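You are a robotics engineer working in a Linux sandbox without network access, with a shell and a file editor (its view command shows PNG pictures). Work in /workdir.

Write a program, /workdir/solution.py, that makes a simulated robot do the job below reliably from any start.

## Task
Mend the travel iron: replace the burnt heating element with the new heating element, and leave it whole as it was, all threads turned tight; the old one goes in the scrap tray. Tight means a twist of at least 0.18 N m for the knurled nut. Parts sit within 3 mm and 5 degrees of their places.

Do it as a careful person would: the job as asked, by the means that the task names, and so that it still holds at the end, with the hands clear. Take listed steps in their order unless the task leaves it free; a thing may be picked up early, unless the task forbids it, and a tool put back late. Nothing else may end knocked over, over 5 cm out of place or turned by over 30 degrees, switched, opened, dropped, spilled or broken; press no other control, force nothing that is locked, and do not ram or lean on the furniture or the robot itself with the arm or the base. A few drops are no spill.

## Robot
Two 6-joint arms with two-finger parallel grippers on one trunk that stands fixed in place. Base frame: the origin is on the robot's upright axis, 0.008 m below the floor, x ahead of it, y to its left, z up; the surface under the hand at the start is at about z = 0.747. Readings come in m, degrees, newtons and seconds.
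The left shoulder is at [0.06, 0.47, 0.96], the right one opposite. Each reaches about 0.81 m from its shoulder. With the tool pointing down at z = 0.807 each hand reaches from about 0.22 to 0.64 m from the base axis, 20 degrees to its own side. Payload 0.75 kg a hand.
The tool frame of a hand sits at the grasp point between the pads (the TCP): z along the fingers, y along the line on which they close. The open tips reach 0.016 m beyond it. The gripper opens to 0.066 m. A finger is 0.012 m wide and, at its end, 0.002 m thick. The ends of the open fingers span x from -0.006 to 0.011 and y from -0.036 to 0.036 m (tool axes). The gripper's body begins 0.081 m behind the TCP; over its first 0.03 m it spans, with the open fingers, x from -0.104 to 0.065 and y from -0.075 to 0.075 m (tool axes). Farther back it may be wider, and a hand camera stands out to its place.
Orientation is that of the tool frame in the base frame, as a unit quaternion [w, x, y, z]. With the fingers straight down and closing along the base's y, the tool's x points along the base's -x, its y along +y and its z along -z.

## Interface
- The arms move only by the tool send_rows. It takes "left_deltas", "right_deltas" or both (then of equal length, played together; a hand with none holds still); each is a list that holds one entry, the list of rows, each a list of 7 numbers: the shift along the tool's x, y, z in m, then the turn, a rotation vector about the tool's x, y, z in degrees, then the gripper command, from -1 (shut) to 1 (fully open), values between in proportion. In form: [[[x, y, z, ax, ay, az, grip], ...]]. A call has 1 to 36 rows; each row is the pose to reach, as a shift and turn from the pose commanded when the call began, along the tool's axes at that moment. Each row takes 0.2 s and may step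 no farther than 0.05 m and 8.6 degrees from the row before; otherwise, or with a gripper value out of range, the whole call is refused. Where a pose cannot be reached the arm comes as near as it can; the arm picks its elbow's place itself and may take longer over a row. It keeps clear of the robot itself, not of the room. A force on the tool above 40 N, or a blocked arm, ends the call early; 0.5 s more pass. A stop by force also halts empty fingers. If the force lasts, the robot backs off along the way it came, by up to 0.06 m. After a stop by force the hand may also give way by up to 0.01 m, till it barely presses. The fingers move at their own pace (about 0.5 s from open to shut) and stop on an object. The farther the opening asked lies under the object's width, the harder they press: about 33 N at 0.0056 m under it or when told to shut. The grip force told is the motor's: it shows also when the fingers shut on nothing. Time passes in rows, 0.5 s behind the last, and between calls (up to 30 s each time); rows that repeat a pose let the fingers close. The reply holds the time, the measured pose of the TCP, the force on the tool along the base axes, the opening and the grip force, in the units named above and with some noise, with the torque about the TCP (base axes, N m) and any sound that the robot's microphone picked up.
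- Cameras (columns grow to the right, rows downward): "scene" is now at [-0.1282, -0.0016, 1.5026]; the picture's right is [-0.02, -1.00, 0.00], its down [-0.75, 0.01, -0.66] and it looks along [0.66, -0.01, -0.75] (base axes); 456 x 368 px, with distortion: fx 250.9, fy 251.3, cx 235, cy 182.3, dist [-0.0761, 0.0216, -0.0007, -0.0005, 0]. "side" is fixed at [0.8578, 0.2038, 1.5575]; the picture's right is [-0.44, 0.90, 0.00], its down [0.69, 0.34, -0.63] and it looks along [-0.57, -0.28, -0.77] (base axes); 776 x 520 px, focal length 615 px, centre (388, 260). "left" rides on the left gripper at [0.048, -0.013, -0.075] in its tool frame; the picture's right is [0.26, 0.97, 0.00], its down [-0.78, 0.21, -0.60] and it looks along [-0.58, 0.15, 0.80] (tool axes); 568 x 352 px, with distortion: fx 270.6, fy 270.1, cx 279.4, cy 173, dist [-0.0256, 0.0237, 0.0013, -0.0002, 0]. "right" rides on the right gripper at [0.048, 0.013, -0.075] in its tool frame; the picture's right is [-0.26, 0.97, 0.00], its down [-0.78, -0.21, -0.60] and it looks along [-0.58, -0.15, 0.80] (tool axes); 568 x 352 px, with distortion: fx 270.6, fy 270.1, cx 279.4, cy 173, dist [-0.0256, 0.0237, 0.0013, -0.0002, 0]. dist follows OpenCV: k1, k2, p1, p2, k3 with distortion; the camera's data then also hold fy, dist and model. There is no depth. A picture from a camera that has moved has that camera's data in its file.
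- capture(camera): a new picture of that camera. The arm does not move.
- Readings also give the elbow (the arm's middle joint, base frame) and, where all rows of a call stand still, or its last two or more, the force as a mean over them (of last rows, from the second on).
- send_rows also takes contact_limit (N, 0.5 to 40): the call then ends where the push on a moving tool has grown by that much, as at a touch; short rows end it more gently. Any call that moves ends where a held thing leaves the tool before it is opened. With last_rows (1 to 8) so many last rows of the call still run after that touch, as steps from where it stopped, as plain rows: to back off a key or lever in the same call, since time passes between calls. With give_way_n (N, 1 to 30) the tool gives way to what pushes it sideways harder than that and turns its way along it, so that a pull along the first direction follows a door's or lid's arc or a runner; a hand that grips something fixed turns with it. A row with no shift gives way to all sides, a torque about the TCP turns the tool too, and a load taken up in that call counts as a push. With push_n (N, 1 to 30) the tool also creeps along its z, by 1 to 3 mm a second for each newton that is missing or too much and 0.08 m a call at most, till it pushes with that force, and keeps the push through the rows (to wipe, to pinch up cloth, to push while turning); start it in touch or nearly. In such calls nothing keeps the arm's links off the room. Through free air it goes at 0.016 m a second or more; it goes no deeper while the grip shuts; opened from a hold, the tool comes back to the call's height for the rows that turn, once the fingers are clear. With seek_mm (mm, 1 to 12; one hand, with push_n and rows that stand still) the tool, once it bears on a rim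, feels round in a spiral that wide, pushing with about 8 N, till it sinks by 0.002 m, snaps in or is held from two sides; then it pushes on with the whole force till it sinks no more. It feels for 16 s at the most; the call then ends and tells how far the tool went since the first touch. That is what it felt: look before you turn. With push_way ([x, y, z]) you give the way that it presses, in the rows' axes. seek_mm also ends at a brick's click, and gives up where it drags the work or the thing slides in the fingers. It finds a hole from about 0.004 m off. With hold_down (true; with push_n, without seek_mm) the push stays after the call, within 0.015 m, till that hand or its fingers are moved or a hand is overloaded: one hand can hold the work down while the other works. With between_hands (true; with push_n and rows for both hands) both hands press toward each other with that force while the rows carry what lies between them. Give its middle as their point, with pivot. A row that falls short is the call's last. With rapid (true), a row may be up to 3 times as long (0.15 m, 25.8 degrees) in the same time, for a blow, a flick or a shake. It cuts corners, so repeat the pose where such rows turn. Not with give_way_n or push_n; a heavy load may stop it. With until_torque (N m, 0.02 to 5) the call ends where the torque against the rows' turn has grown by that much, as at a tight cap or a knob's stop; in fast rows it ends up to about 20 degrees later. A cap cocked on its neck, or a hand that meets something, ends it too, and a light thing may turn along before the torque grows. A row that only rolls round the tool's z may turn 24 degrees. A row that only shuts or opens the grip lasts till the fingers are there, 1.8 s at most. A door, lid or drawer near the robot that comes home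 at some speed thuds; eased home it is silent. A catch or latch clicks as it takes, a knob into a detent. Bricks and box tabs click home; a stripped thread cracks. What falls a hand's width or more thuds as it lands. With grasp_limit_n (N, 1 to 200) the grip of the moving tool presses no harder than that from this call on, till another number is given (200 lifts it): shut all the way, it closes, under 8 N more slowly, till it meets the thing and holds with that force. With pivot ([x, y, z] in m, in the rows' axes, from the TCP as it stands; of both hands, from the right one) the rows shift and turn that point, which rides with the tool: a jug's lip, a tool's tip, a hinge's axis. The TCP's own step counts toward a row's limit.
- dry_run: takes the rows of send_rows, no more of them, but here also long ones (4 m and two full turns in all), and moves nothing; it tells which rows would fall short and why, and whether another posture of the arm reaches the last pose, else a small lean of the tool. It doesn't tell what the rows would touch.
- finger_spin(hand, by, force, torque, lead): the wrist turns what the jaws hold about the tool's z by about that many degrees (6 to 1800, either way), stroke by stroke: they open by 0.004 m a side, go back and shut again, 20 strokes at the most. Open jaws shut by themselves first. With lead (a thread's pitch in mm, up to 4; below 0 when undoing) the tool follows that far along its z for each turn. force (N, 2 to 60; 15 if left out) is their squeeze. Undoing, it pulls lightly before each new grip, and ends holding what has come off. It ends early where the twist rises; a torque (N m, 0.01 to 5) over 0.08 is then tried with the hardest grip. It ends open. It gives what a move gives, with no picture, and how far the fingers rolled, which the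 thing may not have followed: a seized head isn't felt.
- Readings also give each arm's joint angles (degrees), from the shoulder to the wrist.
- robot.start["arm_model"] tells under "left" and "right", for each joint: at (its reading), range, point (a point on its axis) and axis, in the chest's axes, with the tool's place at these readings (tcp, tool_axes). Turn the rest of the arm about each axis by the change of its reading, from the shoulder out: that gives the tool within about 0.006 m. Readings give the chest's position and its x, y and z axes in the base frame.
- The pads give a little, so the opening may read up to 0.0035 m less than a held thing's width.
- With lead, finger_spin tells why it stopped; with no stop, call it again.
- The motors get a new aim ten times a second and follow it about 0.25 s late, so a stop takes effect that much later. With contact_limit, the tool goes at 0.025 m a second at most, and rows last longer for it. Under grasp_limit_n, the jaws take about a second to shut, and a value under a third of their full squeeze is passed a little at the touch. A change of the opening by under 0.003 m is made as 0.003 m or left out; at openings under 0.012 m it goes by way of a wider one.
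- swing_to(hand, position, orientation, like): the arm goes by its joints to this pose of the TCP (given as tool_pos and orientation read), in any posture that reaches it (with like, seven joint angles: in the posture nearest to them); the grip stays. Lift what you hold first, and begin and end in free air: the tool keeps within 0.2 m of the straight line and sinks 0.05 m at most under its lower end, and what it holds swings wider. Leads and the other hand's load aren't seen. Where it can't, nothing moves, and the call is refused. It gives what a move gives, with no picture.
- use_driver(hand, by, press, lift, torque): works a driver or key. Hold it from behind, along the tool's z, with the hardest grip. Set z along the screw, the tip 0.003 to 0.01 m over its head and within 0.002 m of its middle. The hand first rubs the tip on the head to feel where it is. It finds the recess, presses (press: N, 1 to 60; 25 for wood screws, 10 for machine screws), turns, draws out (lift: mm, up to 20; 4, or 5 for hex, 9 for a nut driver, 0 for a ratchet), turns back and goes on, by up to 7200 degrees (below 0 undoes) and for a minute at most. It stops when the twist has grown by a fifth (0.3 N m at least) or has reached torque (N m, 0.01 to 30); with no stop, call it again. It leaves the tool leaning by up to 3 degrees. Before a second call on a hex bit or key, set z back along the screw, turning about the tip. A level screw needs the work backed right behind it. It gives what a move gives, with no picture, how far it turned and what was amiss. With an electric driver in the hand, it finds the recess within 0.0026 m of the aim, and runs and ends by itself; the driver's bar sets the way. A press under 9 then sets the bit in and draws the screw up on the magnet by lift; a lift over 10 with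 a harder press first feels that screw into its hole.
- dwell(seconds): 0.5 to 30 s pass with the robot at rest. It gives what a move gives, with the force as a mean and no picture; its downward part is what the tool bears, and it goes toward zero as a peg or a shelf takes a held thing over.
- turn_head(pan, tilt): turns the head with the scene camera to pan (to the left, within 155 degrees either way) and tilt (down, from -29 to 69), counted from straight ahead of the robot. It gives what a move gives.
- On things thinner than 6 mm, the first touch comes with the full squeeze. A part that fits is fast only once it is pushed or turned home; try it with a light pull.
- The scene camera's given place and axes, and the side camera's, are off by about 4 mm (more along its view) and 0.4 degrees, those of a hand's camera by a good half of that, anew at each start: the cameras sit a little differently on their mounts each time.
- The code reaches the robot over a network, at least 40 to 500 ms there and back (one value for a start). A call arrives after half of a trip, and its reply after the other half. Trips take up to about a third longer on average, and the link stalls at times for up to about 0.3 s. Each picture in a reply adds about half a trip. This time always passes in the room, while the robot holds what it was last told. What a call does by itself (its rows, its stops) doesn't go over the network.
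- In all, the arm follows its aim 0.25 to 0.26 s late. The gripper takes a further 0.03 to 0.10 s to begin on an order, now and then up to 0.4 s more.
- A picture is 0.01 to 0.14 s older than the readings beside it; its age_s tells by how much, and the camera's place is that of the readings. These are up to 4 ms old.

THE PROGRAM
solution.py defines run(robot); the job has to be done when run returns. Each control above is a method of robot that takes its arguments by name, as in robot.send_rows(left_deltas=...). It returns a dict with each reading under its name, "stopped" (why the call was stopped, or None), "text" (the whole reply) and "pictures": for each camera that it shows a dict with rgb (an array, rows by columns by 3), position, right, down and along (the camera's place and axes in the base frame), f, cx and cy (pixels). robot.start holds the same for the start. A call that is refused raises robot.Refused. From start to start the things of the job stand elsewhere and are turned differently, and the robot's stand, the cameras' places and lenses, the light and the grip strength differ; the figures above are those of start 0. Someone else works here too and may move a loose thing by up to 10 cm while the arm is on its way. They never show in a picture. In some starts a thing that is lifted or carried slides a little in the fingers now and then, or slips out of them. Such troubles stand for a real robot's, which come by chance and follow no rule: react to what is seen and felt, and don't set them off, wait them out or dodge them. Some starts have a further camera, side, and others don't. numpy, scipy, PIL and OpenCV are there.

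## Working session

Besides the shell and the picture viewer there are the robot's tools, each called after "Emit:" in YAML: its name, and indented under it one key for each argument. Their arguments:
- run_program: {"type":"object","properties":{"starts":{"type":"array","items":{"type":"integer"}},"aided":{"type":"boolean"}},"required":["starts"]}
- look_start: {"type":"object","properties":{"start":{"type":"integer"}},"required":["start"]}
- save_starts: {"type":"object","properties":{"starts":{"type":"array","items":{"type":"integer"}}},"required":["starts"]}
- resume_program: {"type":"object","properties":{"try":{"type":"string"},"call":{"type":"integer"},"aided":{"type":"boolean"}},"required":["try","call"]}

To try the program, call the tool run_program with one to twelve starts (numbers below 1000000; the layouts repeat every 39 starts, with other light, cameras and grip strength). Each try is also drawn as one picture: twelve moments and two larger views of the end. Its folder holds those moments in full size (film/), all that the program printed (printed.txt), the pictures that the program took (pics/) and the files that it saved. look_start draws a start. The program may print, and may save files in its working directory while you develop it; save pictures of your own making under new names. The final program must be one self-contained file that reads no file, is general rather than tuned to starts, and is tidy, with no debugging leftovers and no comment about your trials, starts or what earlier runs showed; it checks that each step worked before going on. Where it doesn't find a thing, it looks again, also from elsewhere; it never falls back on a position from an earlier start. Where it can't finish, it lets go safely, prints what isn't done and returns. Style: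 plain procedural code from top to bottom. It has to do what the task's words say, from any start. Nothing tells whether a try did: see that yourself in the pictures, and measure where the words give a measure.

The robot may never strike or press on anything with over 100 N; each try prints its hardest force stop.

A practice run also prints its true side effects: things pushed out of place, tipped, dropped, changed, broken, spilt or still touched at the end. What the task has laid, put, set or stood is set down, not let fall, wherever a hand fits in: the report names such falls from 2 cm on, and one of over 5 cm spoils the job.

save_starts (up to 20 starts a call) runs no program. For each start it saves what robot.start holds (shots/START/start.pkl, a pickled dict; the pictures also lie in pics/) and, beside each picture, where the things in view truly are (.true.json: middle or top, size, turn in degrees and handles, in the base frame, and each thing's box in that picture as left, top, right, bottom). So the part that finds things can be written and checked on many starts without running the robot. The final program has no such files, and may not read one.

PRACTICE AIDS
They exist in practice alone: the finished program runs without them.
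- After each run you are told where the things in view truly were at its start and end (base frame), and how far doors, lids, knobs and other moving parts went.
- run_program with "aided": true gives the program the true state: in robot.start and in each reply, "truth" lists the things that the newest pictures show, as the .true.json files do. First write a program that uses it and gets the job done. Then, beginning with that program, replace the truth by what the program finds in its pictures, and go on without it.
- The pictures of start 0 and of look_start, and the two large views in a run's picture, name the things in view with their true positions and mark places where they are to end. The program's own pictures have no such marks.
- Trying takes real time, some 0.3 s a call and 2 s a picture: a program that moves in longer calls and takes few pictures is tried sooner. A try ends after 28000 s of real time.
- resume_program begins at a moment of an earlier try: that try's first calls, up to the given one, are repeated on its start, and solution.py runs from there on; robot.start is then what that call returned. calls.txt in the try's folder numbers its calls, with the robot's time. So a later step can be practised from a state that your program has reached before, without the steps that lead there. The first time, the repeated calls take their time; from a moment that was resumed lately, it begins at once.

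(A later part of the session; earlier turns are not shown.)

View /tmp/sc1.png

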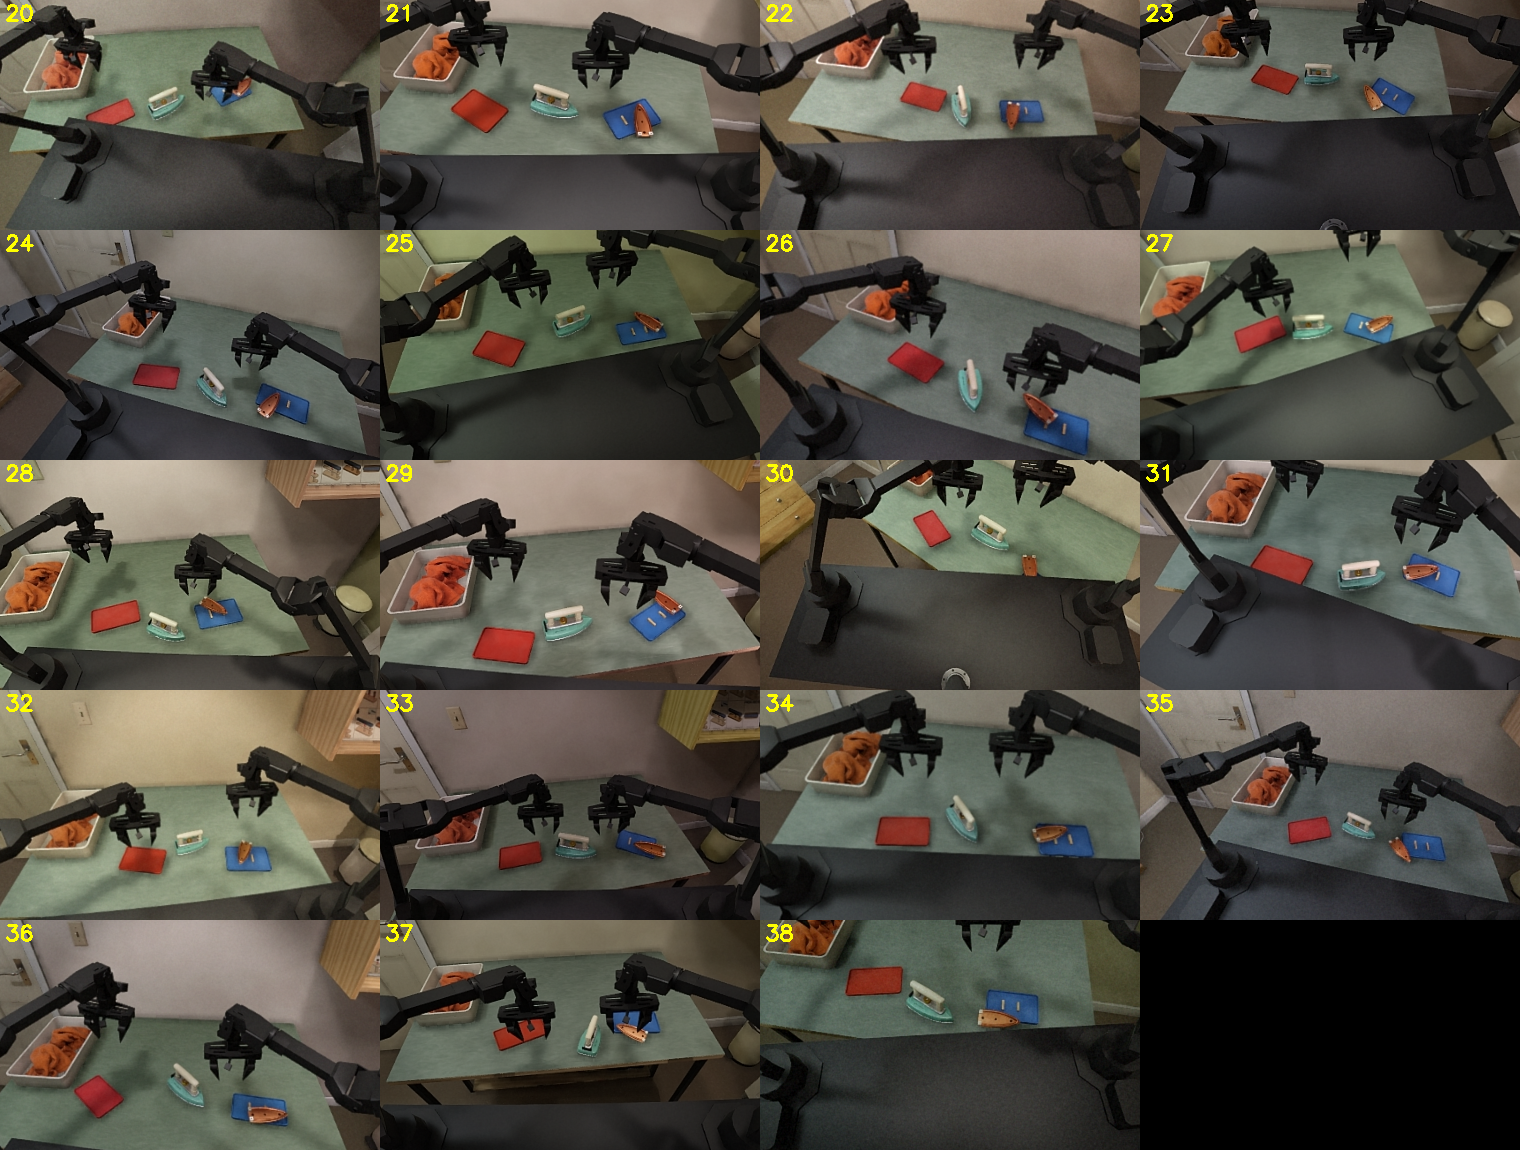

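```bash
cd /workdir; cat > /tmp/c.py <<'E'
import json,glob,pickle,os,cv2,numpy as np
ims=[]
for s in range(39):
    st=pickle.load(open(f'shots/{s}/start.pkl','rb'))
    for c in ['side','left','right']:
        T={t['name']:t for t in json.load(open(f'shots/{s}/pics/000_{c}.true.json'))['things']}
        if 'travel iron hood' not in T or 'box' not in T['travel iron hood']: continue
        b=T['travel iron hood']['box']
        sz=max(b[2]-b[0],b[3]-b[1])
        cx,cy=(b[0]+b[2])/2,(b[1]+b[3])/2
        im=st['pictures'][c]['rgb'][:,:,::-1]
        if b[0]<2 or b[1]<2 or b[2]>im.shape[1]-3 or b[3]>im.shape[0]-3: continue
        k=380/(sz*1.4)
        M=np.array([[k,0,190-k*cx],[0,k,190-k*cy]])
        o=cv2.warpAffine(im,M,(380,380),flags=cv2.INTER_CUBIC)
        cv2.putText(o,f'{s} {c}',(5,20),0,0.7,(0,255,255),2)
        ims.append((sz*(1.3 if c=='side' else 1),o))
ims.sort(key=lambda a:-a[0])
ims=[a[1] for a in ims]
cv2.imwrite(f'/tmp/z.png',np.vstack([np.hstack(ims[i*4:i*4+4]) for i in range(4)]))
E
python3 /tmp/c.py
```

```text
(no output)
```

View /tmp/z.png

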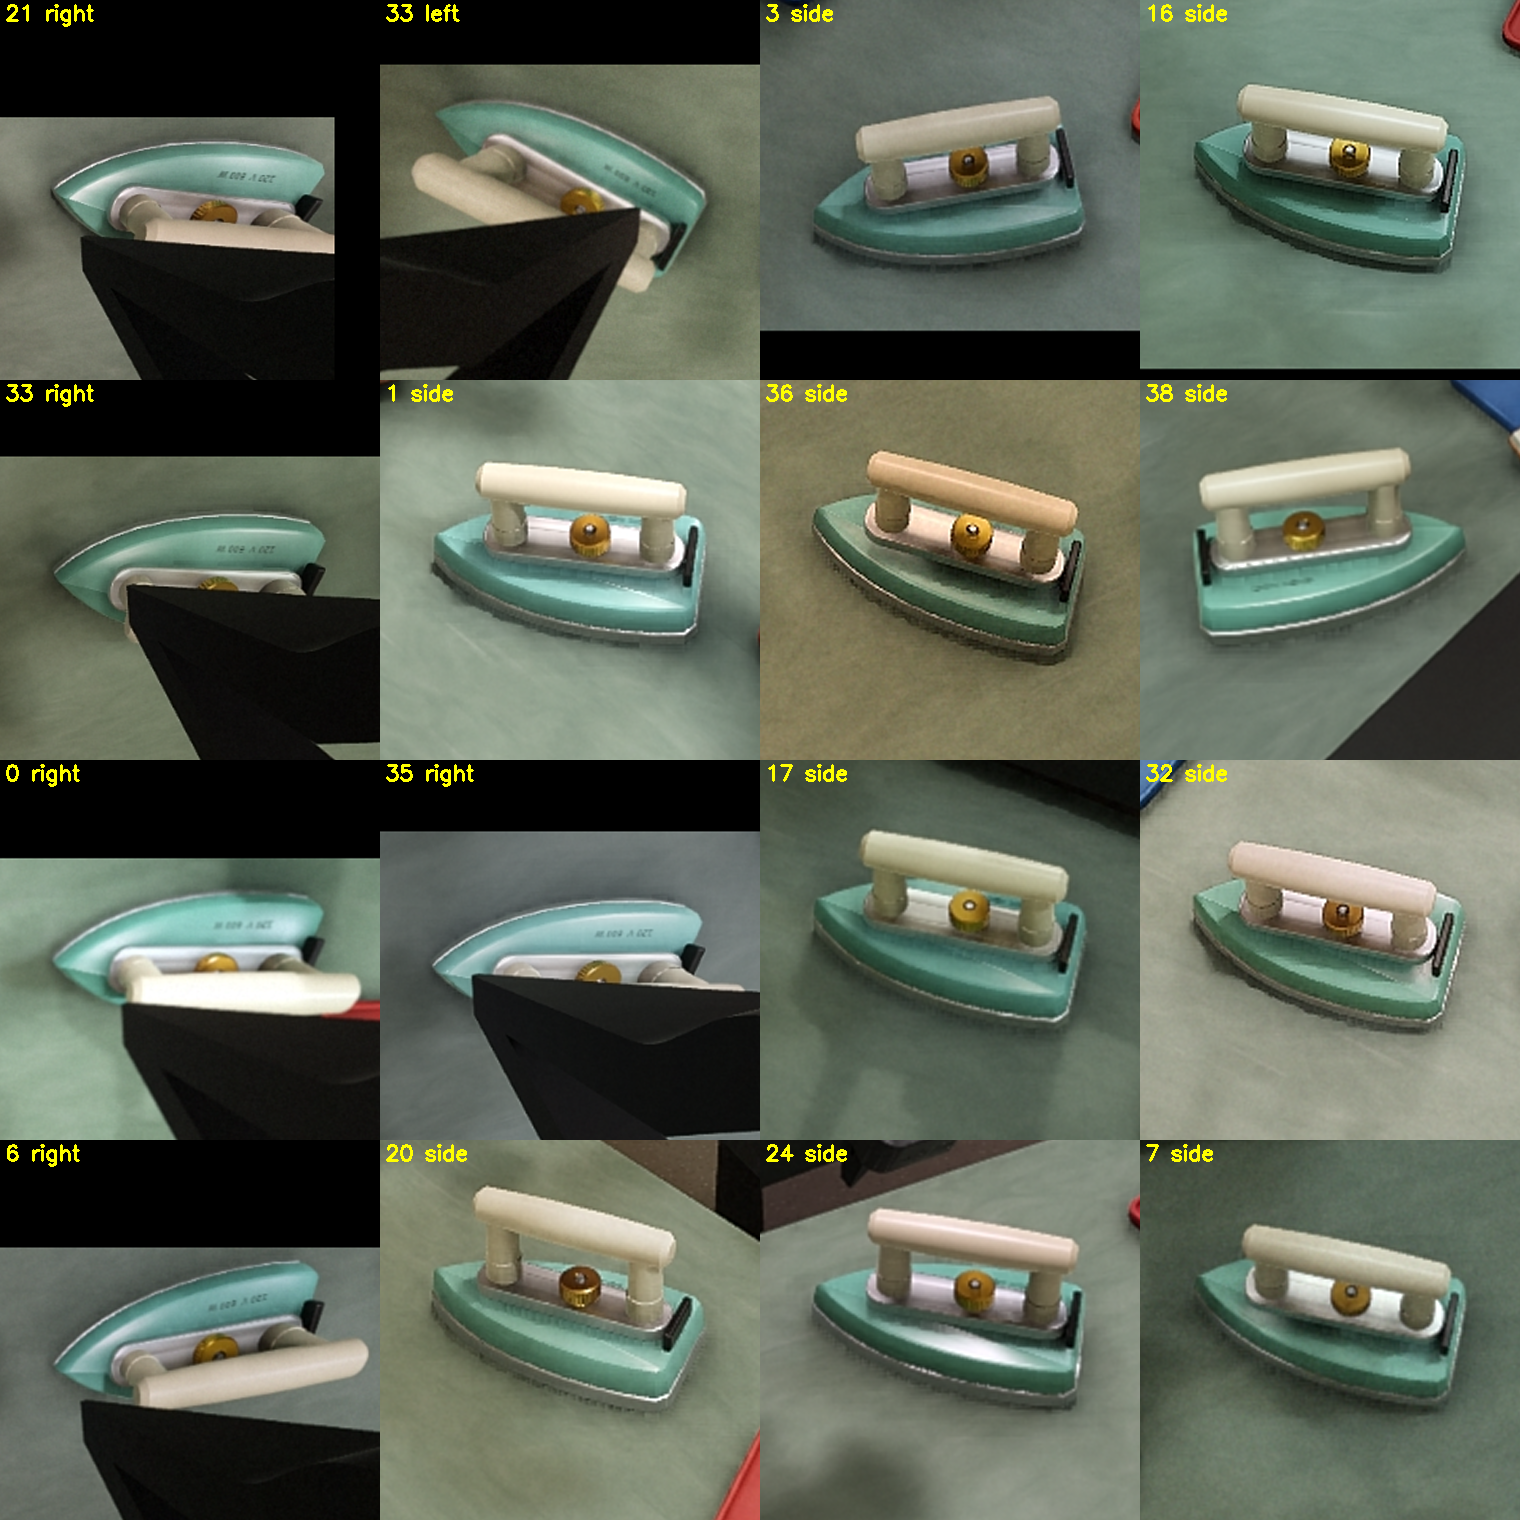

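```bash
cd /workdir; cat > solution.py <<'E'
import numpy as np, pickle
from scipy.spatial.transform import Rotation as Rot

def q2R(q): return Rot.from_quat([q[1],q[2],q[3],q[0]]).as_matrix()
def R2q(R):
    q=Rot.from_matrix(R).as_quat(); return [float(q[3]),float(q[0]),float(q[1]),float(q[2])]
def Rz(a): return Rot.from_euler('z',a,degrees=True).as_matrix()
def Ry(a): return Rot.from_euler('y',a,degrees=True).as_matrix()
DOWN=np.diag([-1.,1,-1])

def run(robot):
    s=robot.start
    T={t['name']:t for t in s['truth']}
    print(s['truth'])
    nut=np.array(T['knurled nut']['centre']); yaw=T['travel iron hood']['yaw']
    r=robot.swing_to(hand='left',position=[0.3,0.4,1.05],orientation=R2q(DOWN))
    print(r['text']); print(r.keys())
    for az,tilt,d in [(yaw+90,0,0.12),(yaw+90,-25,0.07),(yaw+90,-45,0.06),(yaw+180,0,0.13),(yaw+180,-30,0.12),(yaw+270,0,0.1),(yaw+270,-30,0.08),(yaw,0,0.13),(yaw,-30,0.13),(yaw+135,-20,0.1)]:
        R=Rz(az)@Ry(tilt)@DOWN
        look=R@np.array([-0.58,-0.15,0.8]); cam=R@np.array([0.048,0.013,-0.075])
        p=nut+np.array([0,0,0.015])-look*(d+0.09)-cam
        p[2]=max(p[2],nut[2]+0.03)
        try:
            r=robot.swing_to(hand='right',position=[p[0],p[1],0.95],orientation=R2q(R))
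            r=robot.swing_to(hand='right',position=p.tolist(),orientation=R2q(R))
        except robot.Refused as e:
            print('refused',e); continue
        print(az,tilt,p,r['right_tool_pos'],r['right_joint angles'],r['t'])
        r=robot.capture(camera='right')
        print(r['text'])
        r=robot.swing_to(hand='right',position=[p[0],p[1],0.95],orientation=R2q(R))
    r=robot.send_rows(right_deltas=[[[0,0,-0.01,0,0,0,0]]])
    print(r['text'],r.keys(),r['pictures'].keys())
    r=robot.dry_run(right_deltas=[[[0,0,-0.5,0,0,0,0]]])
    print(r)
E
```

```text
(no output)
```

Emit:
run_program:
  starts: [0]
  aided: true

```text
start 0: the program ran to its end; ended at 30 s after 31 calls; force stops 0; side effects: none; picture: runs/003_start0/film.png
truly, at the start (base frame, m): travel iron sole plate middle [0.387, -0.016, 0.775], turned -101.0 degrees; new heating element middle [0.364, -0.343, 0.768], turned -93.0 degrees; travel iron hood middle [0.387, -0.016, 0.775], turned -101.0 degrees; knurled nut middle [0.39, 0.0, 0.795], turned -8.0 degrees; travel iron handle middle [0.389, -0.004, 0.819], turned -101.0 degrees; scrap top [0.525, 0.181, 0.754], turned -100.0 degrees; spares tray middle [0.395, -0.367, 0.755], turned -103.0 degrees; scrap tray middle [0.525, 0.181, 0.754], turned -100.0 degrees
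truly, at the end (base frame, m): travel iron sole plate middle [0.387, -0.016, 0.775], turned -101.0 degrees; new heating element middle [0.364, -0.343, 0.768], turned -93.0 degrees; travel iron hood middle [0.387, -0.016, 0.775], turned -101.0 degrees; knurled nut middle [0.39, 0.0, 0.795], turned -8.0 degrees; travel iron handle middle [0.389, -0.004, 0.819], turned -101.0 degrees; scrap top [0.525, 0.181, 0.754], turned -100.0 degrees; scrap tray middle [0.525, 0.181, 0.754], turned -100.0 degrees; spares tray middle [0.395, -0.367, 0.755], turned -103.0 degrees
0.4829, 1.2621]
right_tool_pos: [0.3073, -0.0407, 0.9395]
right_orientation: [0.15, -0.291, 0.944, 0.035]
right_force: [0.8, 0.7, -6.7]
right_moment: [0.25, -0.08, 0.1]
right_opening: 0.033
right_finger_force: 0.0
right_joint angles: [63.9, 19.9, 0.0, 87.9, -11.5, 57.7, 34.6]
right_elbow: [0.1301, -0.328, 1.2219]
right joints allow a turn about the tool's z of: [140.0, -210.0]
chest position: [0.0001, 0.0001, 0.9602]
chest axes: [[1.0, 0.0, 0.0], [0.0, 1.0, 0.0], [0.0, 0.0, 1.0]]
head pan, tilt: [-1.1, 48.9] dict_keys(['stopped', 'text', 't', 'left_tool_pos', 'left_orientation', 'left_force', 'left_moment', 'left_opening', 'left_finger_force', 'left_joint angles', 'left_elbow', 'right_tool_pos', 'right_orientation', 'right_force', 'right_moment', 'right_opening', 'right_finger_force', 'right_joint angles', 'right_elbow', "right joints allow a turn about the tool's z of", 'chest position', 'chest axes', 'head pan, tilt', 'truth', 'pictures']) dict_keys([])
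{'stopped': None, 'text': 'right hand would fall short: row 1 (row 1: joint 5 at its end (1 is at the shoulder); short by 0.168 m and 0.0 degrees; no clear posture reaches the last pose from here)', 'right hand would fall short': 'row 1 (row 1: joint 5 at its end (1 is at the shoulder); short by 0.168 m and 0.0 degrees; no clear posture reaches the last pose from here)', 'truth': [{'name': 'travel iron sole plate', 'centre': [0.387, -0.016, 0.775], 'size': [0.172, 0.086, 0.055], 'yaw': -101.0, 'tilt': 0, 'foot_top_z': [0.747, 0.802]}, {'name': 'new heating element', 'centre': [0.364, -0.343, 0.768], 'size': [0.134, 0.056, 0.013], 'yaw': -93.0, 'tilt': 2, 'foot_top_z': [0.76, 0.775]}, {'name': 'travel iron hood', 'centre': [0.387, -0.016, 0.775], 'size': [0.169, 0.083, 0.033], 'yaw': -101.0, 'tilt': 0, 'foot_top_z': [0.759, 0.792]}, {'name': 'knurled nut', 'centre': [0.39, 0.0, 0.795], 'size': [0.025, 0.025, 0.012], 'yaw': -8.0, 'tilt': 0, 'foot_top_z': [0.789, 0.801]}, {'name': 'travel iron handle', 'centre': [0.389, -0.004, 0.819], 'size': [0.122, 0.024, 0.062], 'yaw': -101.0, 'tilt': 0, 'foot_top_z': [0.788, 0.85]}, {'name': 'scrap', 'top': [0.525, 0.181, 0.754], 'size': [0.183, 0.121], 'yaw': -100.0}, {'name': 'scrap tray', 'centre': [0.525, 0.181, 0.754], 'size': [0.191, 0.13, 0.013], 'yaw': -100.0, 'tilt': 0, 'foot_top_z': [0.747, 0.761]}, {'name': 'spares tray', 'centre': [0.395, -0.367, 0.755], 'size': [0.186, 0.116, 0.014], 'yaw': -103.0, 'tilt': 0, 'foot_top_z': [0.747, 0.762]}], 'pictures': {}}
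```

```bash
cd /workdir; ls -R runs/003_start0; cat runs/003_start0/calls.txt | cut -c1-200; grep -v -e '^left_' -e '^chest' -e '^head' runs/003_start0/printed.txt | cut -c1-260 | head -60; python3 -c "
import cv2,glob,numpy as np
f=sorted(glob.glob('runs/003_start0/pics/*right.png'))
ims=[cv2.resize(cv2.imread(x),None,fx=1.5,fy=1.5,interpolation=cv2.INTER_CUBIC) for x in f]
while len(ims)%2: ims.append(ims[0]*0)
cv2.imwrite('/tmp/z.png',np.vstack([np.hstack(ims[i:i+2]) for i in range(0,len(ims),2)]))
"
```

```text
runs/003_start0:
calls.txt
film
film.png
pics
printed.txt
solution.py

runs/003_start0/film:
00_0s.png
01_6s.png
02_6s.png
03_11s.png
04_11s.png
05_17s.png
06_17s.png
07_23s.png
08_23s.png
09_28s.png
10_28s.png
11_30s.png

runs/003_start0/pics:
000_left.json
000_left.png
000_right.json
000_right.png
000_scene.json
000_scene.png
000_side.json
000_side.png
004_right.json
004_right.png
009_right.json
009_right.png
014_right.json
014_right.png
019_right.json
019_right.png
023_right.json
023_right.png
032_right.json
032_right.png
1 1.8 s swing_to
2 3.6 s swing_to
3 4.7 s swing_to
4 4.9 s capture
5 6.1 s swing_to
6 7.5 s swing_to
7 8.6 s swing_to
8 8.8 s capture
9 10.1 s swing_to
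10 11.4 s swing_to
11 12.5 s swing_to
12 12.7 s capture
13 13.9 s swing_to
14 16.3 s swing_to
15 17.4 s swing_to
16 17.5 s capture
17 18.6 s swing_to
18 20.3 s swing_to
19 21.5 s swing_to
20 21.6 s capture
21 22.9 s swing_to
22 25.6 s swing_to
23 26.8 s swing_to
24 26.9 s capture
25 28.2 s swing_to
26 29.6 s send_rows
27 29.8 s dry_run
[{'name': 'travel iron sole plate', 'centre': [0.387, -0.016, 0.775], 'size': [0.172, 0.086, 0.055], 'yaw': -101.0, 'tilt': 0, 'foot_top_z': [0.747, 0.802]}, {'name': 'new heating element', 'centre': [0.364, -0.343, 0.768], 'size': [0.134, 0.056, 0.013], 'yaw'
t: 1.8
right_tool_pos: [0.3263, -0.133, 1.0127]
right_orientation: [-0.005, -0.002, 1.0, -0.006]
right_force: [-1.8, -2.9, -1.7]
right_moment: [0.12, -0.22, 0.03]
right_opening: 0.066
right_finger_force: 0.0
right_joint angles: [51.7, 14.7, 0.0, 79.6, 0.1, 86.6, 51.4]
right_elbow: [0.1431, -0.3648, 1.2349]
dict_keys(['stopped', 'text', 't', 'left_tool_pos', 'left_orientation', 'left_force', 'left_moment', 'left_opening', 'left_finger_force', 'left_joint angles', 'left_elbow', 'right_tool_pos', 'right_orientation', 'right_force', 'right_moment', 'right_opening', 
-11.0 0 [0.32108588 0.03224181 0.903     ] [0.3198, 0.0289, 0.8813] [62.5, 51.4, 0.0, 42.5, 0.1, 88.5, 73.3] 4.7
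taken
-11.0 -25 [0.33025505 0.02281912 0.83910101] [0.3297, 0.0209, 0.8353] [69.7, 47.3, 0.0, 62.8, -26.5, 68.5, 90.3] 8.6
taken
-11.0 -45 [0.33350701 0.02065893 0.825     ] [0.333, 0.0181, 0.8206] [75.3, 50.8, 0.0, 67.2, -48.8, 68.7, 107.7] 12.5
taken
79.0 0 [ 0.35517906 -0.07432134  0.911     ] [0.3542, -0.0755, 0.908] [53.3, 30.8, 0.0, 74.5, 0.0, 75.3, -25.7] 17.4
taken
79.0 -30 [ 0.35077217 -0.10485412  0.85364036] [0.3502, -0.1065, 0.8514] [44.5, 19.4, 0.0, 111.8, 35.7, 28.7, -63.2] 21.5
taken
refused it found no way there; nothing moved
refused it found no way there; nothing moved
refused it found no way there; nothing moved
refused it found no way there; nothing moved
34.0 -20 [ 0.31104303 -0.03456077  0.86108268] [0.3113, -0.0365, 0.8578] [63.8, 26.4, 0.0, 94.8, -14.4, 43.0, 39.1] 26.8
taken
t: 29.6
right_tool_pos: [0.3073, -0.0407, 0.9395]
right_orientation: [0.15, -0.291, 0.944, 0.035]
right_force: [0.8, 0.7, -6.7]
right_moment: [0.25, -0.08, 0.1]
right_opening: 0.033
right_finger_force: 0.0
right_joint angles: [63.9, 19.9, 0.0, 87.9, -11.5, 57.7, 34.6]
right_elbow: [0.1301, -0.328, 1.2219]
right joints allow a turn about the tool's z of: [140.0, -210.0]
{'stopped': None, 'text': 'right hand would fall short: row 1 (row 1: joint 5 at its end (1 is at the shoulder); short by 0.168 m and 0.0 degrees; no clear posture reaches the last pose from here)', 'right hand would fall short': 'row 1 (row 1: joint 5 at its 
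```

View /tmp/z.png

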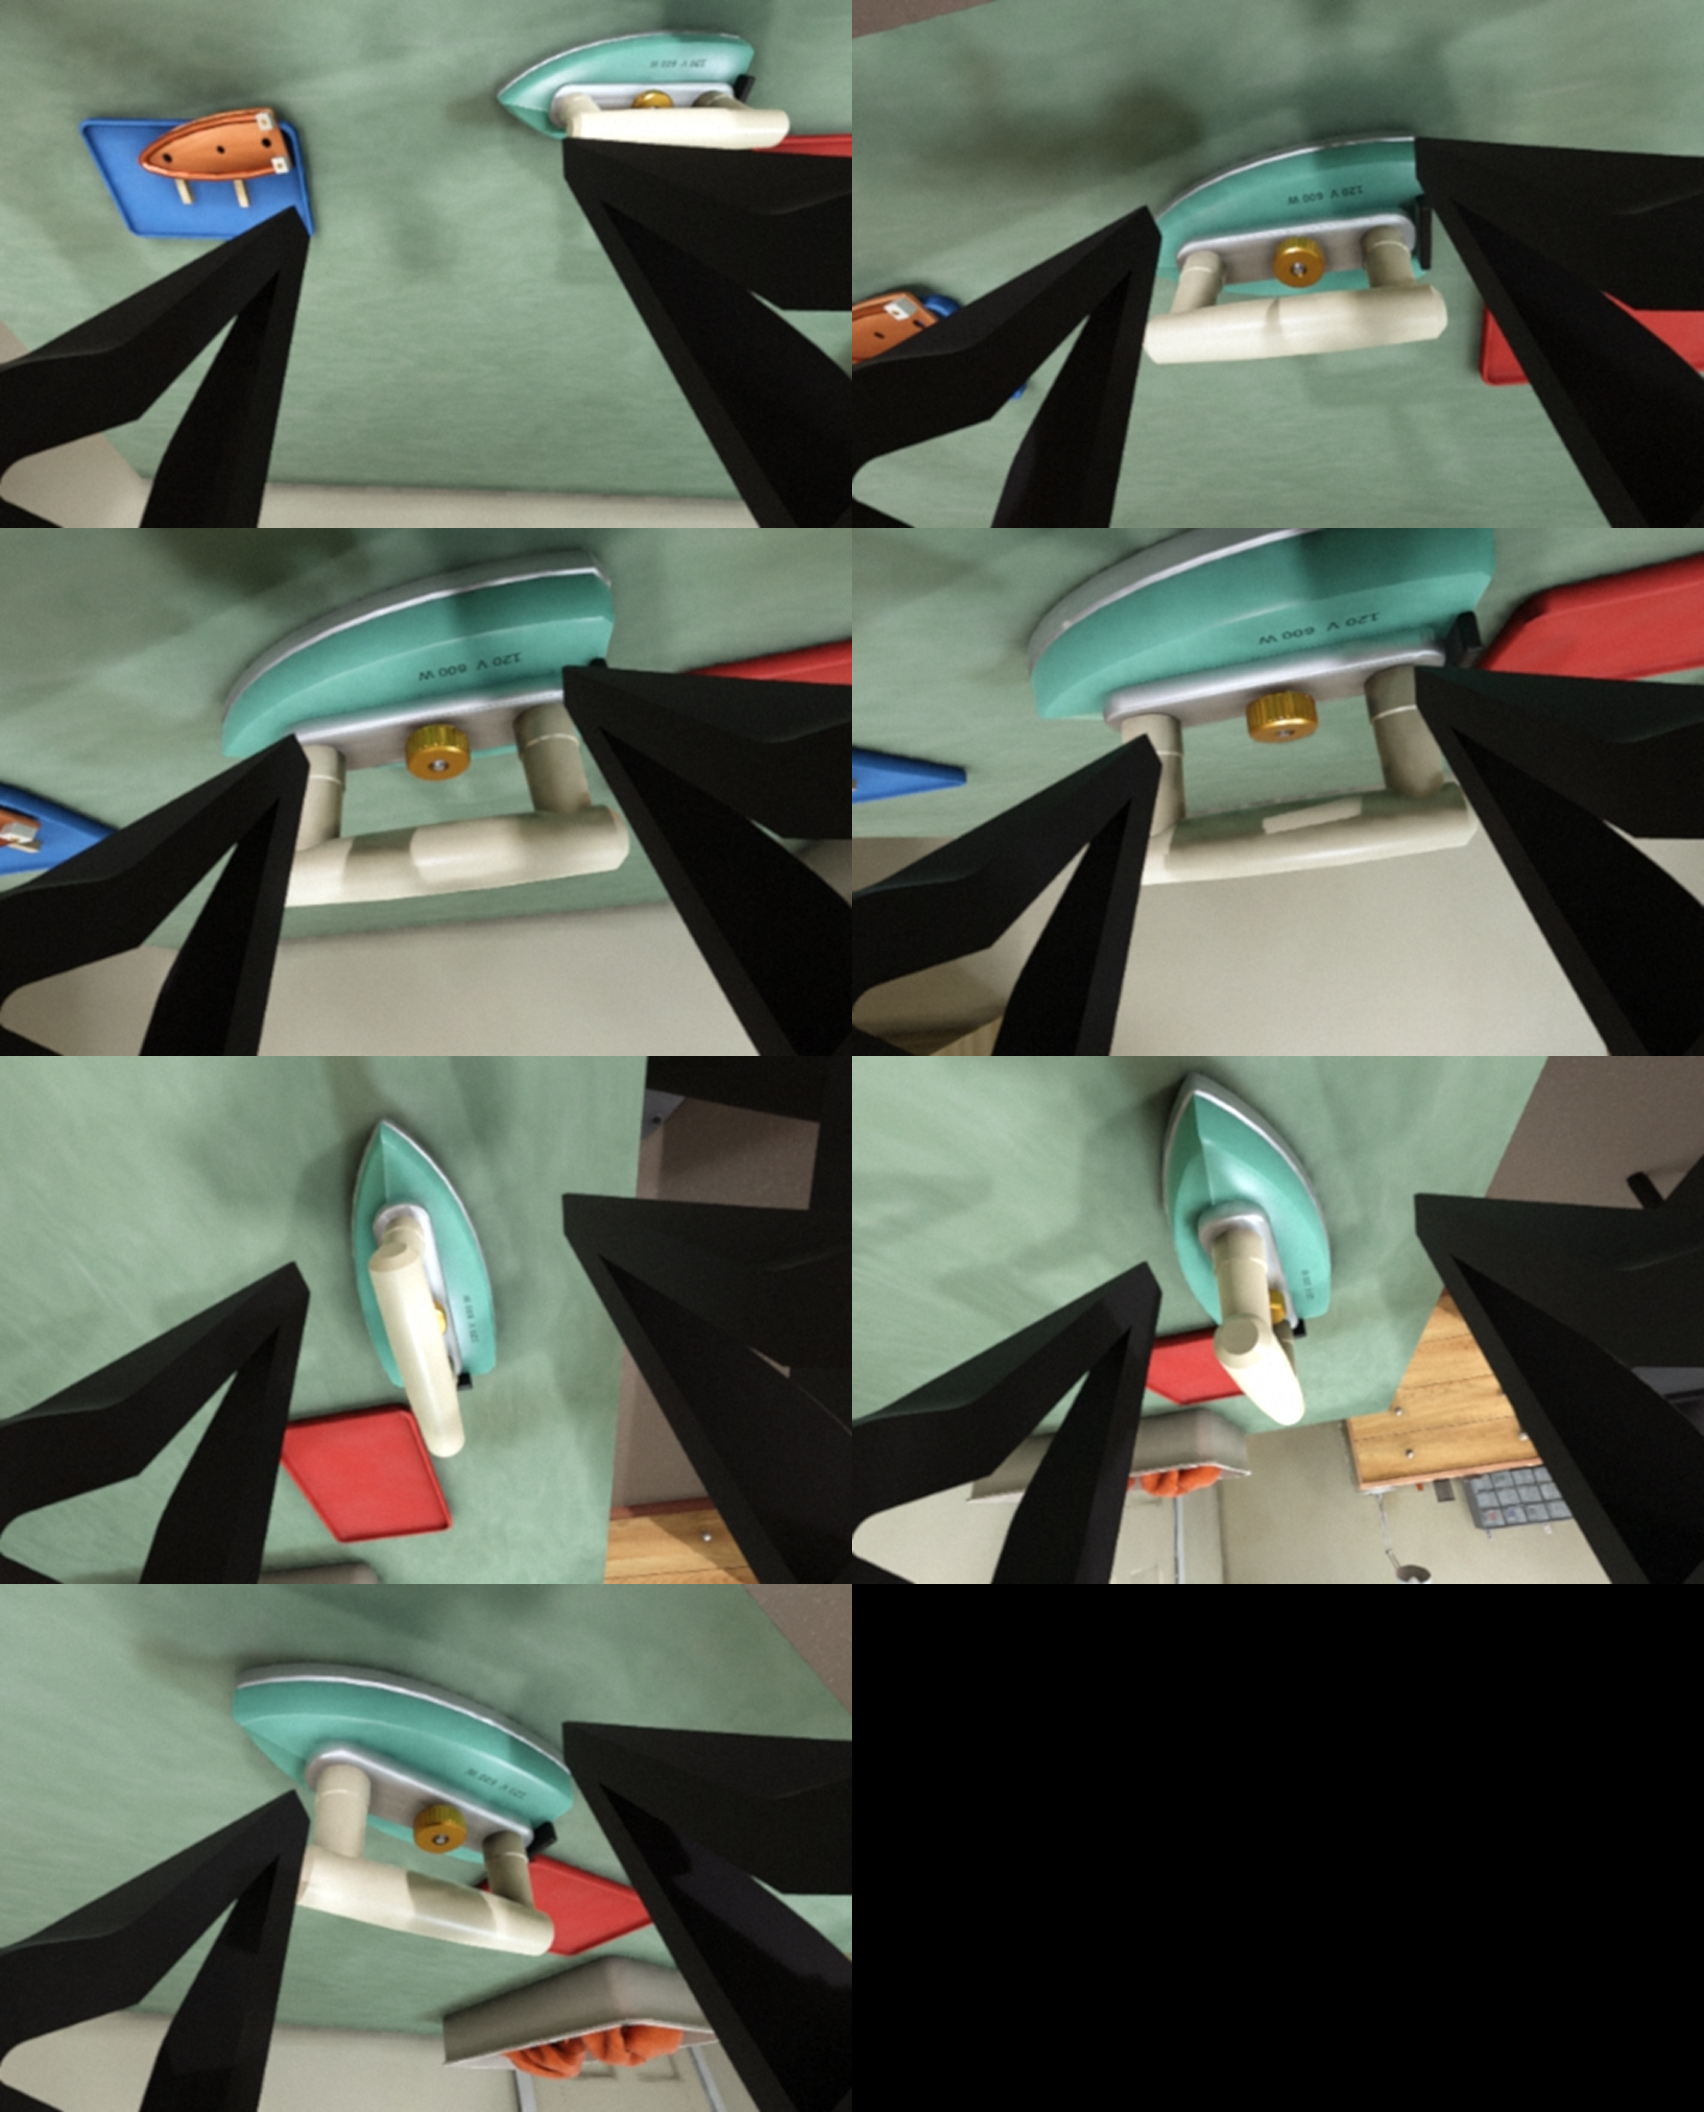

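View /workdir/runs/003_start0/film.png

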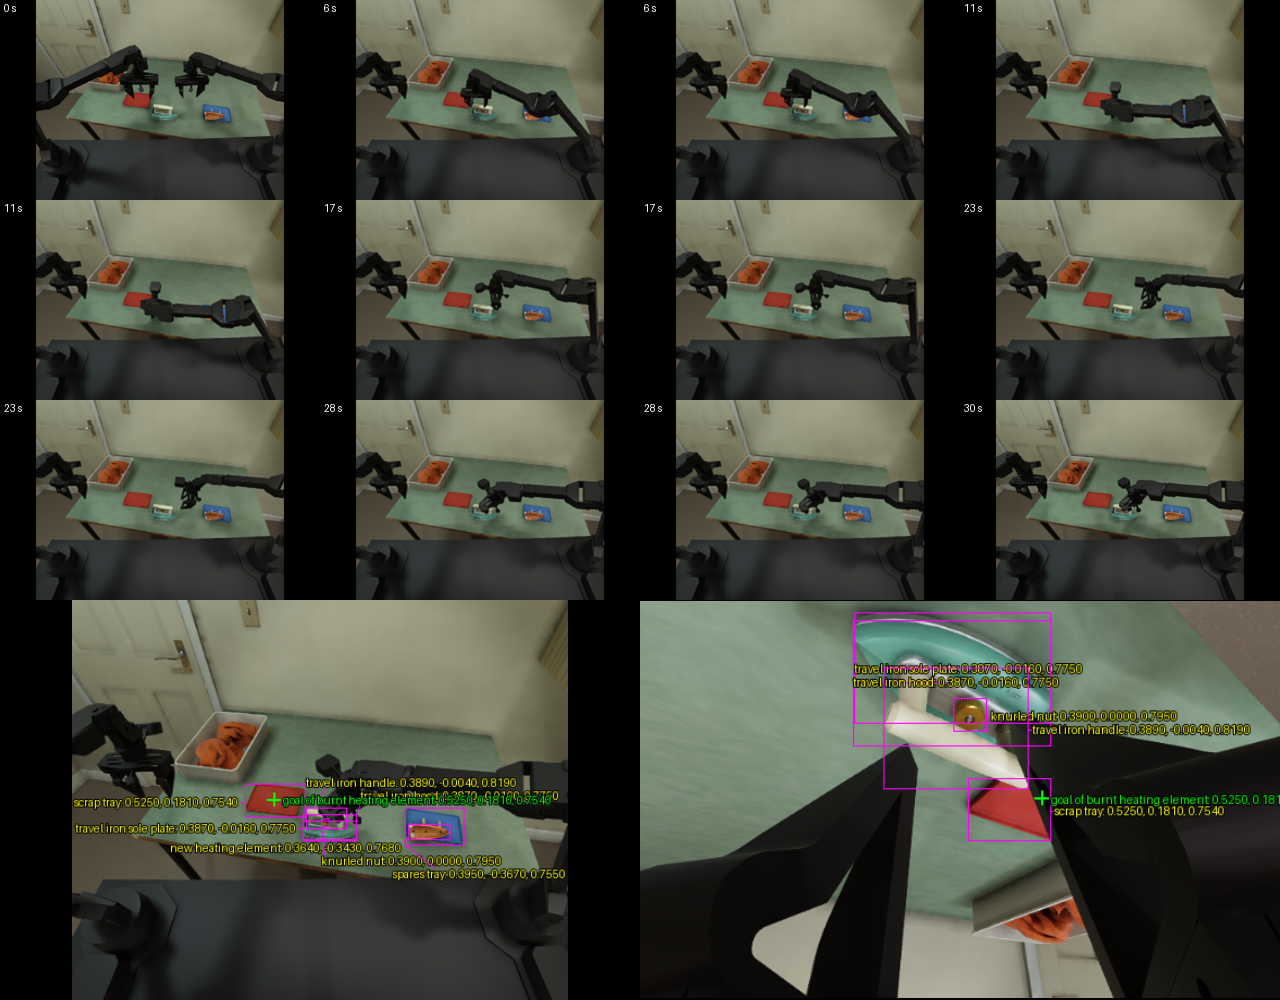

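```bash
cd /workdir; mkdir -p dev; cat > dev/base0.py <<'E'
import numpy as np, pickle
from scipy.spatial.transform import Rotation as Rot
np.set_printoptions(precision=4,suppress=True,linewidth=200)
def q2R(q): return Rot.from_quat([q[1],q[2],q[3],q[0]]).as_matrix()
def R2q(R):
    q=Rot.from_matrix(R).as_quat(); return [float(q[3]),float(q[0]),float(q[1]),float(q[2])]
def Rz(a): return Rot.from_euler('z',a,degrees=True).as_matrix()
def Ry(a): return Rot.from_euler('y',a,degrees=True).as_matrix()
def Rx(a): return Rot.from_euler('x',a,degrees=True).as_matrix()
def rv(R): return Rot.from_matrix(R).as_rotvec(degrees=True)
DOWN=np.diag([-1.,1,-1])
S={'grip':{'left':1,'right':1},'cmd':{},'log':[]}
def init(robot):
    S['robot']=robot; S['r']=robot.start
    for h in('left','right'):
        S['cmd'][h]=pose(h)
        S['grip'][h]=-1 if robot.start[h+'_finger_force']>3 else robot.start[h+'_opening']/0.033-1
def pose(h): return np.array(S['r'][h+'_tool_pos']),q2R(S['r'][h+'_orientation'])
def truth(): return {t['name']:t for t in S['r']['truth']}
def show(h,tag=''):
    r=S['r']; p,R=pose(h); cp,cR=S['cmd'][h]
    extra={k:v for k,v in r.items() if k not in S['robot'].start and 'allow' not in k}
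    print(tag,h,'t',r['t'],'p',p,'err mm',((p-cp)*1000).round(1),'deg',rv(R@cR.T).round(1),'F',r[h+'_force'],'M',r[h+'_moment'],'op',r[h+'_opening'],r[h+'_finger_force'],'q',r[h+'_joint angles'],r['stopped'] or '',extra or '')
def call(name,**kw):
    r=getattr(S['robot'],name)(**kw); S['r']=r; return r
def swing(h,p,R,**kw):
    call('swing_to',hand=h,position=list(map(float,p)),orientation=R2q(R),**kw); S['cmd'][h]=(np.array(p,float),R)
def move(h,p,R=None,grip=None,step=0.02,hold=1,**kw):
    cp,cR=S['cmd'][h]
    if R is None: R=cR
    if grip is not None: S['grip'][h]=grip
    d=cR.T@(np.array(p)-cp); a=rv(cR.T@R)
    n=int(max(1,np.ceil(np.linalg.norm(d)/step),np.ceil(np.linalg.norm(a)/7)))
    rows=[[*(d*k/n),*(a*k/n),S['grip'][h]] for k in list(range(1,n+1))+[n]*hold]
    r=call('send_rows',**{h+'_deltas':[[list(map(float,x)) for x in rows]]},**kw)
    S['cmd'][h]=(np.array(p,float),R)
    if r['stopped']: S['cmd'][h]=pose(h)
    return r
def settle(h,p,R,n=3):
    for i in range(n):
        mp,mR=pose(h); cp,cR=S['cmd'][h]
        move(h,cp+(p-mp),R@mR.T@cR)
def snap(c,tag=''):
    r=S['robot'].capture(camera=c)
    S['log'].append(dict(tag=tag,cam=c,pic=r['pictures'][c],truth=r.get('truth'),r={k:v for k,v in S['r'].items() if k not in('pictures',)}))
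    return r
def save(name='log.pkl'): pickle.dump(S['log'],open(name,'wb'))
def tr(*names):
    T=truth()
    for n in T:
        if any(k in n for k in names): print('   ',n,T[n].get('centre'),T[n].get('size'),T[n].get('yaw'),T[n].get('tilt'),T[n].get('foot_top_z'))
E
cat dev/base0.py > solution.py; cat >> solution.py <<'E'
def run(robot):
    init(robot)
    T=truth()
    hd=np.array(T['travel iron handle']['centre']); yaw=T['travel iron hood']['yaw']; top=T['travel iron handle']['foot_top_z'][1]
    h='left'
    swing('right',[0.3,-0.35,1.0],DOWN)
    R=Rz(yaw)@DOWN
    p=np.array([hd[0],hd[1],top+0.05])
    swing(h,p,R); show(h,'swing')
    for i in range(3):
        call('dwell',seconds=1); show(h,'dwell')
    for i in range(4):
        settle(h,p,R,1); show(h,'settle')
    r=snap(h); print(r.keys(), r['truth'])
    for ax in range(3):
        for sg in (1,1,1,1,-1,-1,-1,-1):
            move(h,S['cmd'][h][0]+np.eye(3)[ax]*0.002*sg); show(h,'step%d%+d'%(ax,sg))
    p=np.array([hd[0],hd[1],top-0.012])
    settle(h,p,R,2); show(h,'down'); snap(h); snap('side')
    move(h,S['cmd'][h][0],grip=-1,hold=3); show(h,'grip'); tr('iron'); snap(h)
    for i in range(12):
        move(h,S['cmd'][h][0]+[0,0,0.005],hold=2); show(h,'lift'); tr('handle','sole')
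    snap(h); snap('side'); tr('iron')
    save()
E
```

```text
(no output)
```

Emit:
run_program:
  starts: [17]
  aided: true

```text
start 17: the program crashed; ended at 10 s after 6 calls; force stops 0; side effects: none; picture: runs/004_start17/film.png
truly, at the start (base frame, m): travel iron sole plate middle [0.331, 0.058, 0.773], turned -77.0 degrees; new heating element middle [0.376, -0.245, 0.764], turned -40.0 degrees; travel iron hood middle [0.331, 0.058, 0.773], turned -77.0 degrees; knurled nut middle [0.327, 0.075, 0.795], turned 12.0 degrees; travel iron handle middle [0.328, 0.071, 0.819], turned -77.0 degrees; scrap top [0.336, 0.315, 0.75], turned -81.0 degrees; scrap tray middle [0.336, 0.315, 0.751], turned -81.0 degrees; spares tray middle [0.345, -0.219, 0.751], turned -94.0 degrees
truly, at the end (base frame, m): travel iron sole plate middle [0.331, 0.058, 0.773], turned -77.0 degrees; new heating element middle [0.376, -0.245, 0.764], turned -40.0 degrees; travel iron hood middle [0.331, 0.058, 0.773], turned -77.0 degrees; knurled nut middle [0.327, 0.075, 0.795], turned 12.0 degrees; travel iron handle middle [0.328, 0.071, 0.819], turned -77.0 degrees; scrap top [0.336, 0.315, 0.75], turned -81.0 degrees; spares tray middle [0.345, -0.219, 0.751], turned -94.0 degrees; scrap tray middle [0.336, 0.315, 0.751], turned -81.0 degrees
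swing left t 4.0 p [0.325  0.0759 0.8959] err mm [-3.   4.9 -6.1] deg [1.  0.5 0.1] F [-5.9, 6.4, 0.3] M [0.23, 0.06, -0.04] op 0.0661 0.1 q [56.1, 28.6, 0.0, 80.8, -0.1, 71.8, -20.8]  
dwell left t 5.8 p [0.3252 0.0757 0.8958] err mm [-2.8  4.7 -6.2] deg [1.  0.5 0.1] F [-5.1, 7.9, 0.3] M [0.3, 0.07, 0.0] op 0.0661 0.1 q [56.1, 28.6, 0.0, 80.7, -0.1, 71.8, -20.8]  {'left_mean force': [-5.32, 8.0, 0.59], 'right_mean force': [6.14, 3.37, 2.07]}
dwell left t 7.6 p [0.3252 0.0757 0.8958] err mm [-2.8  4.7 -6.2] deg [1.  0.5 0.1] F [-5.6, 8.2, 0.9] M [0.25, 0.09, -0.02] op 0.0661 0.0 q [56.1, 28.6, 0.0, 80.7, -0.1, 71.8, -20.8]  {'left_mean force': [-5.5, 7.72, 0.49], 'right_mean force': [6.0, 3.61, 1.82]}
dwell left t 9.4 p [0.3252 0.0757 0.8958] err mm [-2.8  4.7 -6.2] deg [1.  0.5 0.1] F [-5.5, 7.6, 0.1] M [0.25, 0.06, -0.01] op 0.0661 0.1 q [56.1, 28.6, 0.0, 80.7, -0.1, 71.8, -20.8]  {'left_mean force': [-5.48, 7.97, 0.39], 'right_mean force': [6.01, 3.71, 1.63]}
Traceback (most recent call last):
  File "solution.py", line 64, in run
    settle(h,p,R,1); show(h,'settle')
    ~~~~~~^^^^^^^^^
  File "solution.py", line 42, in settle
    move(h,cp+(p-mp),R@mR.T@cR)
    ~~~~^^^^^^^^^^^^^^^^^^^^^^^
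  File "solution.py", line 35, in move
    r=call('send_rows',**{h+'_deltas':[[list(map(float,x)) for x in rows]]},**kw)
  File "solution.py", line 25, in call
    r=getattr(S['robot'],name)(**kw); S['r']=r; return r
Refused: 1.003030303030303 is not a number from -1 to 1
```

```bash
cd /workdir; sed -i "s|robot.start\[h+'_opening'\]/0.033-1|min(1,robot.start[h+'_opening']/0.033-1)|" dev/base0.py solution.py
```

```text
(no output)
```

Emit:
run_program:
  starts: [17]
  aided: true

```text
start 17: the program ran to its end; ended at 68 s after 54 calls; force stops 0; side effects: ti handle is still touched; picture: runs/005_start17/film.png
truly, at the start (base frame, m): travel iron sole plate middle [0.331, 0.058, 0.773], turned -77.0 degrees; new heating element middle [0.376, -0.245, 0.764], turned -40.0 degrees; travel iron hood middle [0.331, 0.058, 0.773], turned -77.0 degrees; knurled nut middle [0.327, 0.075, 0.795], turned 12.0 degrees; travel iron handle middle [0.328, 0.071, 0.819], turned -77.0 degrees; scrap top [0.336, 0.315, 0.75], turned -81.0 degrees; scrap tray middle [0.336, 0.315, 0.751], turned -81.0 degrees; spares tray middle [0.345, -0.219, 0.751], turned -94.0 degrees
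truly, at the end (base frame, m): travel iron sole plate middle [0.322, 0.065, 0.803], turned -74.0 degrees; new heating element middle [0.376, -0.245, 0.764], turned -40.0 degrees; travel iron hood middle [0.322, 0.065, 0.803], turned -75.0 degrees; knurled nut middle [0.318, 0.081, 0.826], turned 15.0 degrees; travel iron handle middle [0.319, 0.076, 0.849], turned -74.0 degrees; scrap top [0.336, 0.315, 0.75], turned -81.0 degrees; scrap tray middle [0.336, 0.315, 0.751], turned -81.0 degrees; spares tray middle [0.345, -0.219, 0.751], turned -94.0 degrees
[ -6.2  10.5 -35.2] deg [3.7 2.3 0.1] F [2.2, -3.1, -16.9] M [-0.18, -0.15, -0.01] op 0.0207 33.5 q [56.2, 33.2, 0.0, 82.8, 0.1, 68.1, -20.7]  {'left_mean force': [2.32, -3.24, -17.15], 'right_mean force': [5.87, 3.45, 2.04]}
    travel iron sole plate [0.322, 0.066, 0.783] [0.181, 0.09, 0.057] -74.0 1 [0.752, 0.814]
    travel iron handle [0.319, 0.077, 0.83] [0.129, 0.025, 0.065] -74.0 1 [0.796, 0.864]
lift left t 62.7 p [0.3207 0.0798 0.8522] err mm [ -6.3  11.  -35.8] deg [3.7 2.3 0.2] F [2.4, -3.0, -17.3] M [-0.19, -0.17, -0.02] op 0.0207 32.6 q [56.2, 32.8, 0.0, 82.6, 0.1, 68.7, -20.7]  {'left_mean force': [2.41, -3.77, -17.48], 'right_mean force': [5.54, 3.3, 1.91]}
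    travel iron sole plate [0.321, 0.066, 0.788] [0.181, 0.09, 0.057] -74.0 1 [0.757, 0.819]
    travel iron handle [0.319, 0.077, 0.834] [0.129, 0.025, 0.065] -74.0 1 [0.8, 0.868]
lift left t 64.3 p [0.3209 0.0796 0.8579] err mm [ -6.1  10.8 -35.1] deg [3.7 2.3 0.1] F [2.8, -3.1, -17.4] M [-0.16, -0.12, 0.0] op 0.0207 33.5 q [56.2, 32.3, 0.0, 82.3, 0.1, 69.5, -20.7]  {'left_mean force': [2.18, -3.44, -17.3], 'right_mean force': [6.07, 3.3, 1.79]}
    travel iron sole plate [0.322, 0.066, 0.793] [0.181, 0.09, 0.057] -74.0 1 [0.763, 0.824]
    travel iron handle [0.319, 0.077, 0.84] [0.129, 0.025, 0.065] -74.0 1 [0.806, 0.874]
lift left t 65.7 p [0.3209 0.0793 0.8621] err mm [ -6.1  10.5 -35.9] deg [3.7 2.3 0.2] F [2.3, -2.8, -16.9] M [-0.17, -0.15, 0.01] op 0.0207 33.8 q [56.2, 32.1, 0.0, 81.8, 0.1, 70.3, -20.7]  {'left_mean force': [2.62, -3.57, -17.39], 'right_mean force': [6.08, 3.42, 1.91]}
    travel iron sole plate [0.322, 0.066, 0.798] [0.181, 0.09, 0.057] -74.0 1 [0.767, 0.829]
    travel iron handle [0.319, 0.077, 0.844] [0.129, 0.025, 0.065] -74.0 1 [0.81, 0.878]
lift left t 67.1 p [0.3215 0.0785 0.8673] err mm [ -5.5   9.7 -35.7] deg [3.7 2.3 0.1] F [2.3, -3.8, -17.3] M [-0.18, -0.13, 0.01] op 0.0207 33.2 q [56.2, 31.8, 0.0, 81.2, 0.1, 71.1, -20.7]  {'left_mean force': [2.59, -3.17, -17.18], 'right_mean force': [6.23, 3.74, 1.99]}
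    travel iron sole plate [0.322, 0.065, 0.803] [0.181, 0.09, 0.057] -74.0 1 [0.772, 0.834]
    travel iron handle [0.319, 0.076, 0.849] [0.129, 0.025, 0.065] -74.0 1 [0.815, 0.883]
    travel iron sole plate [0.322, 0.065, 0.803] [0.181, 0.09, 0.057] -74.0 1 [0.772, 0.834]
    travel iron hood [0.322, 0.065, 0.803] [0.178, 0.087, 0.034] -75.0 1 [0.784, 0.823]
    travel iron handle [0.319, 0.076, 0.849] [0.129, 0.025, 0.065] -74.0 1 [0.815, 0.883]
```

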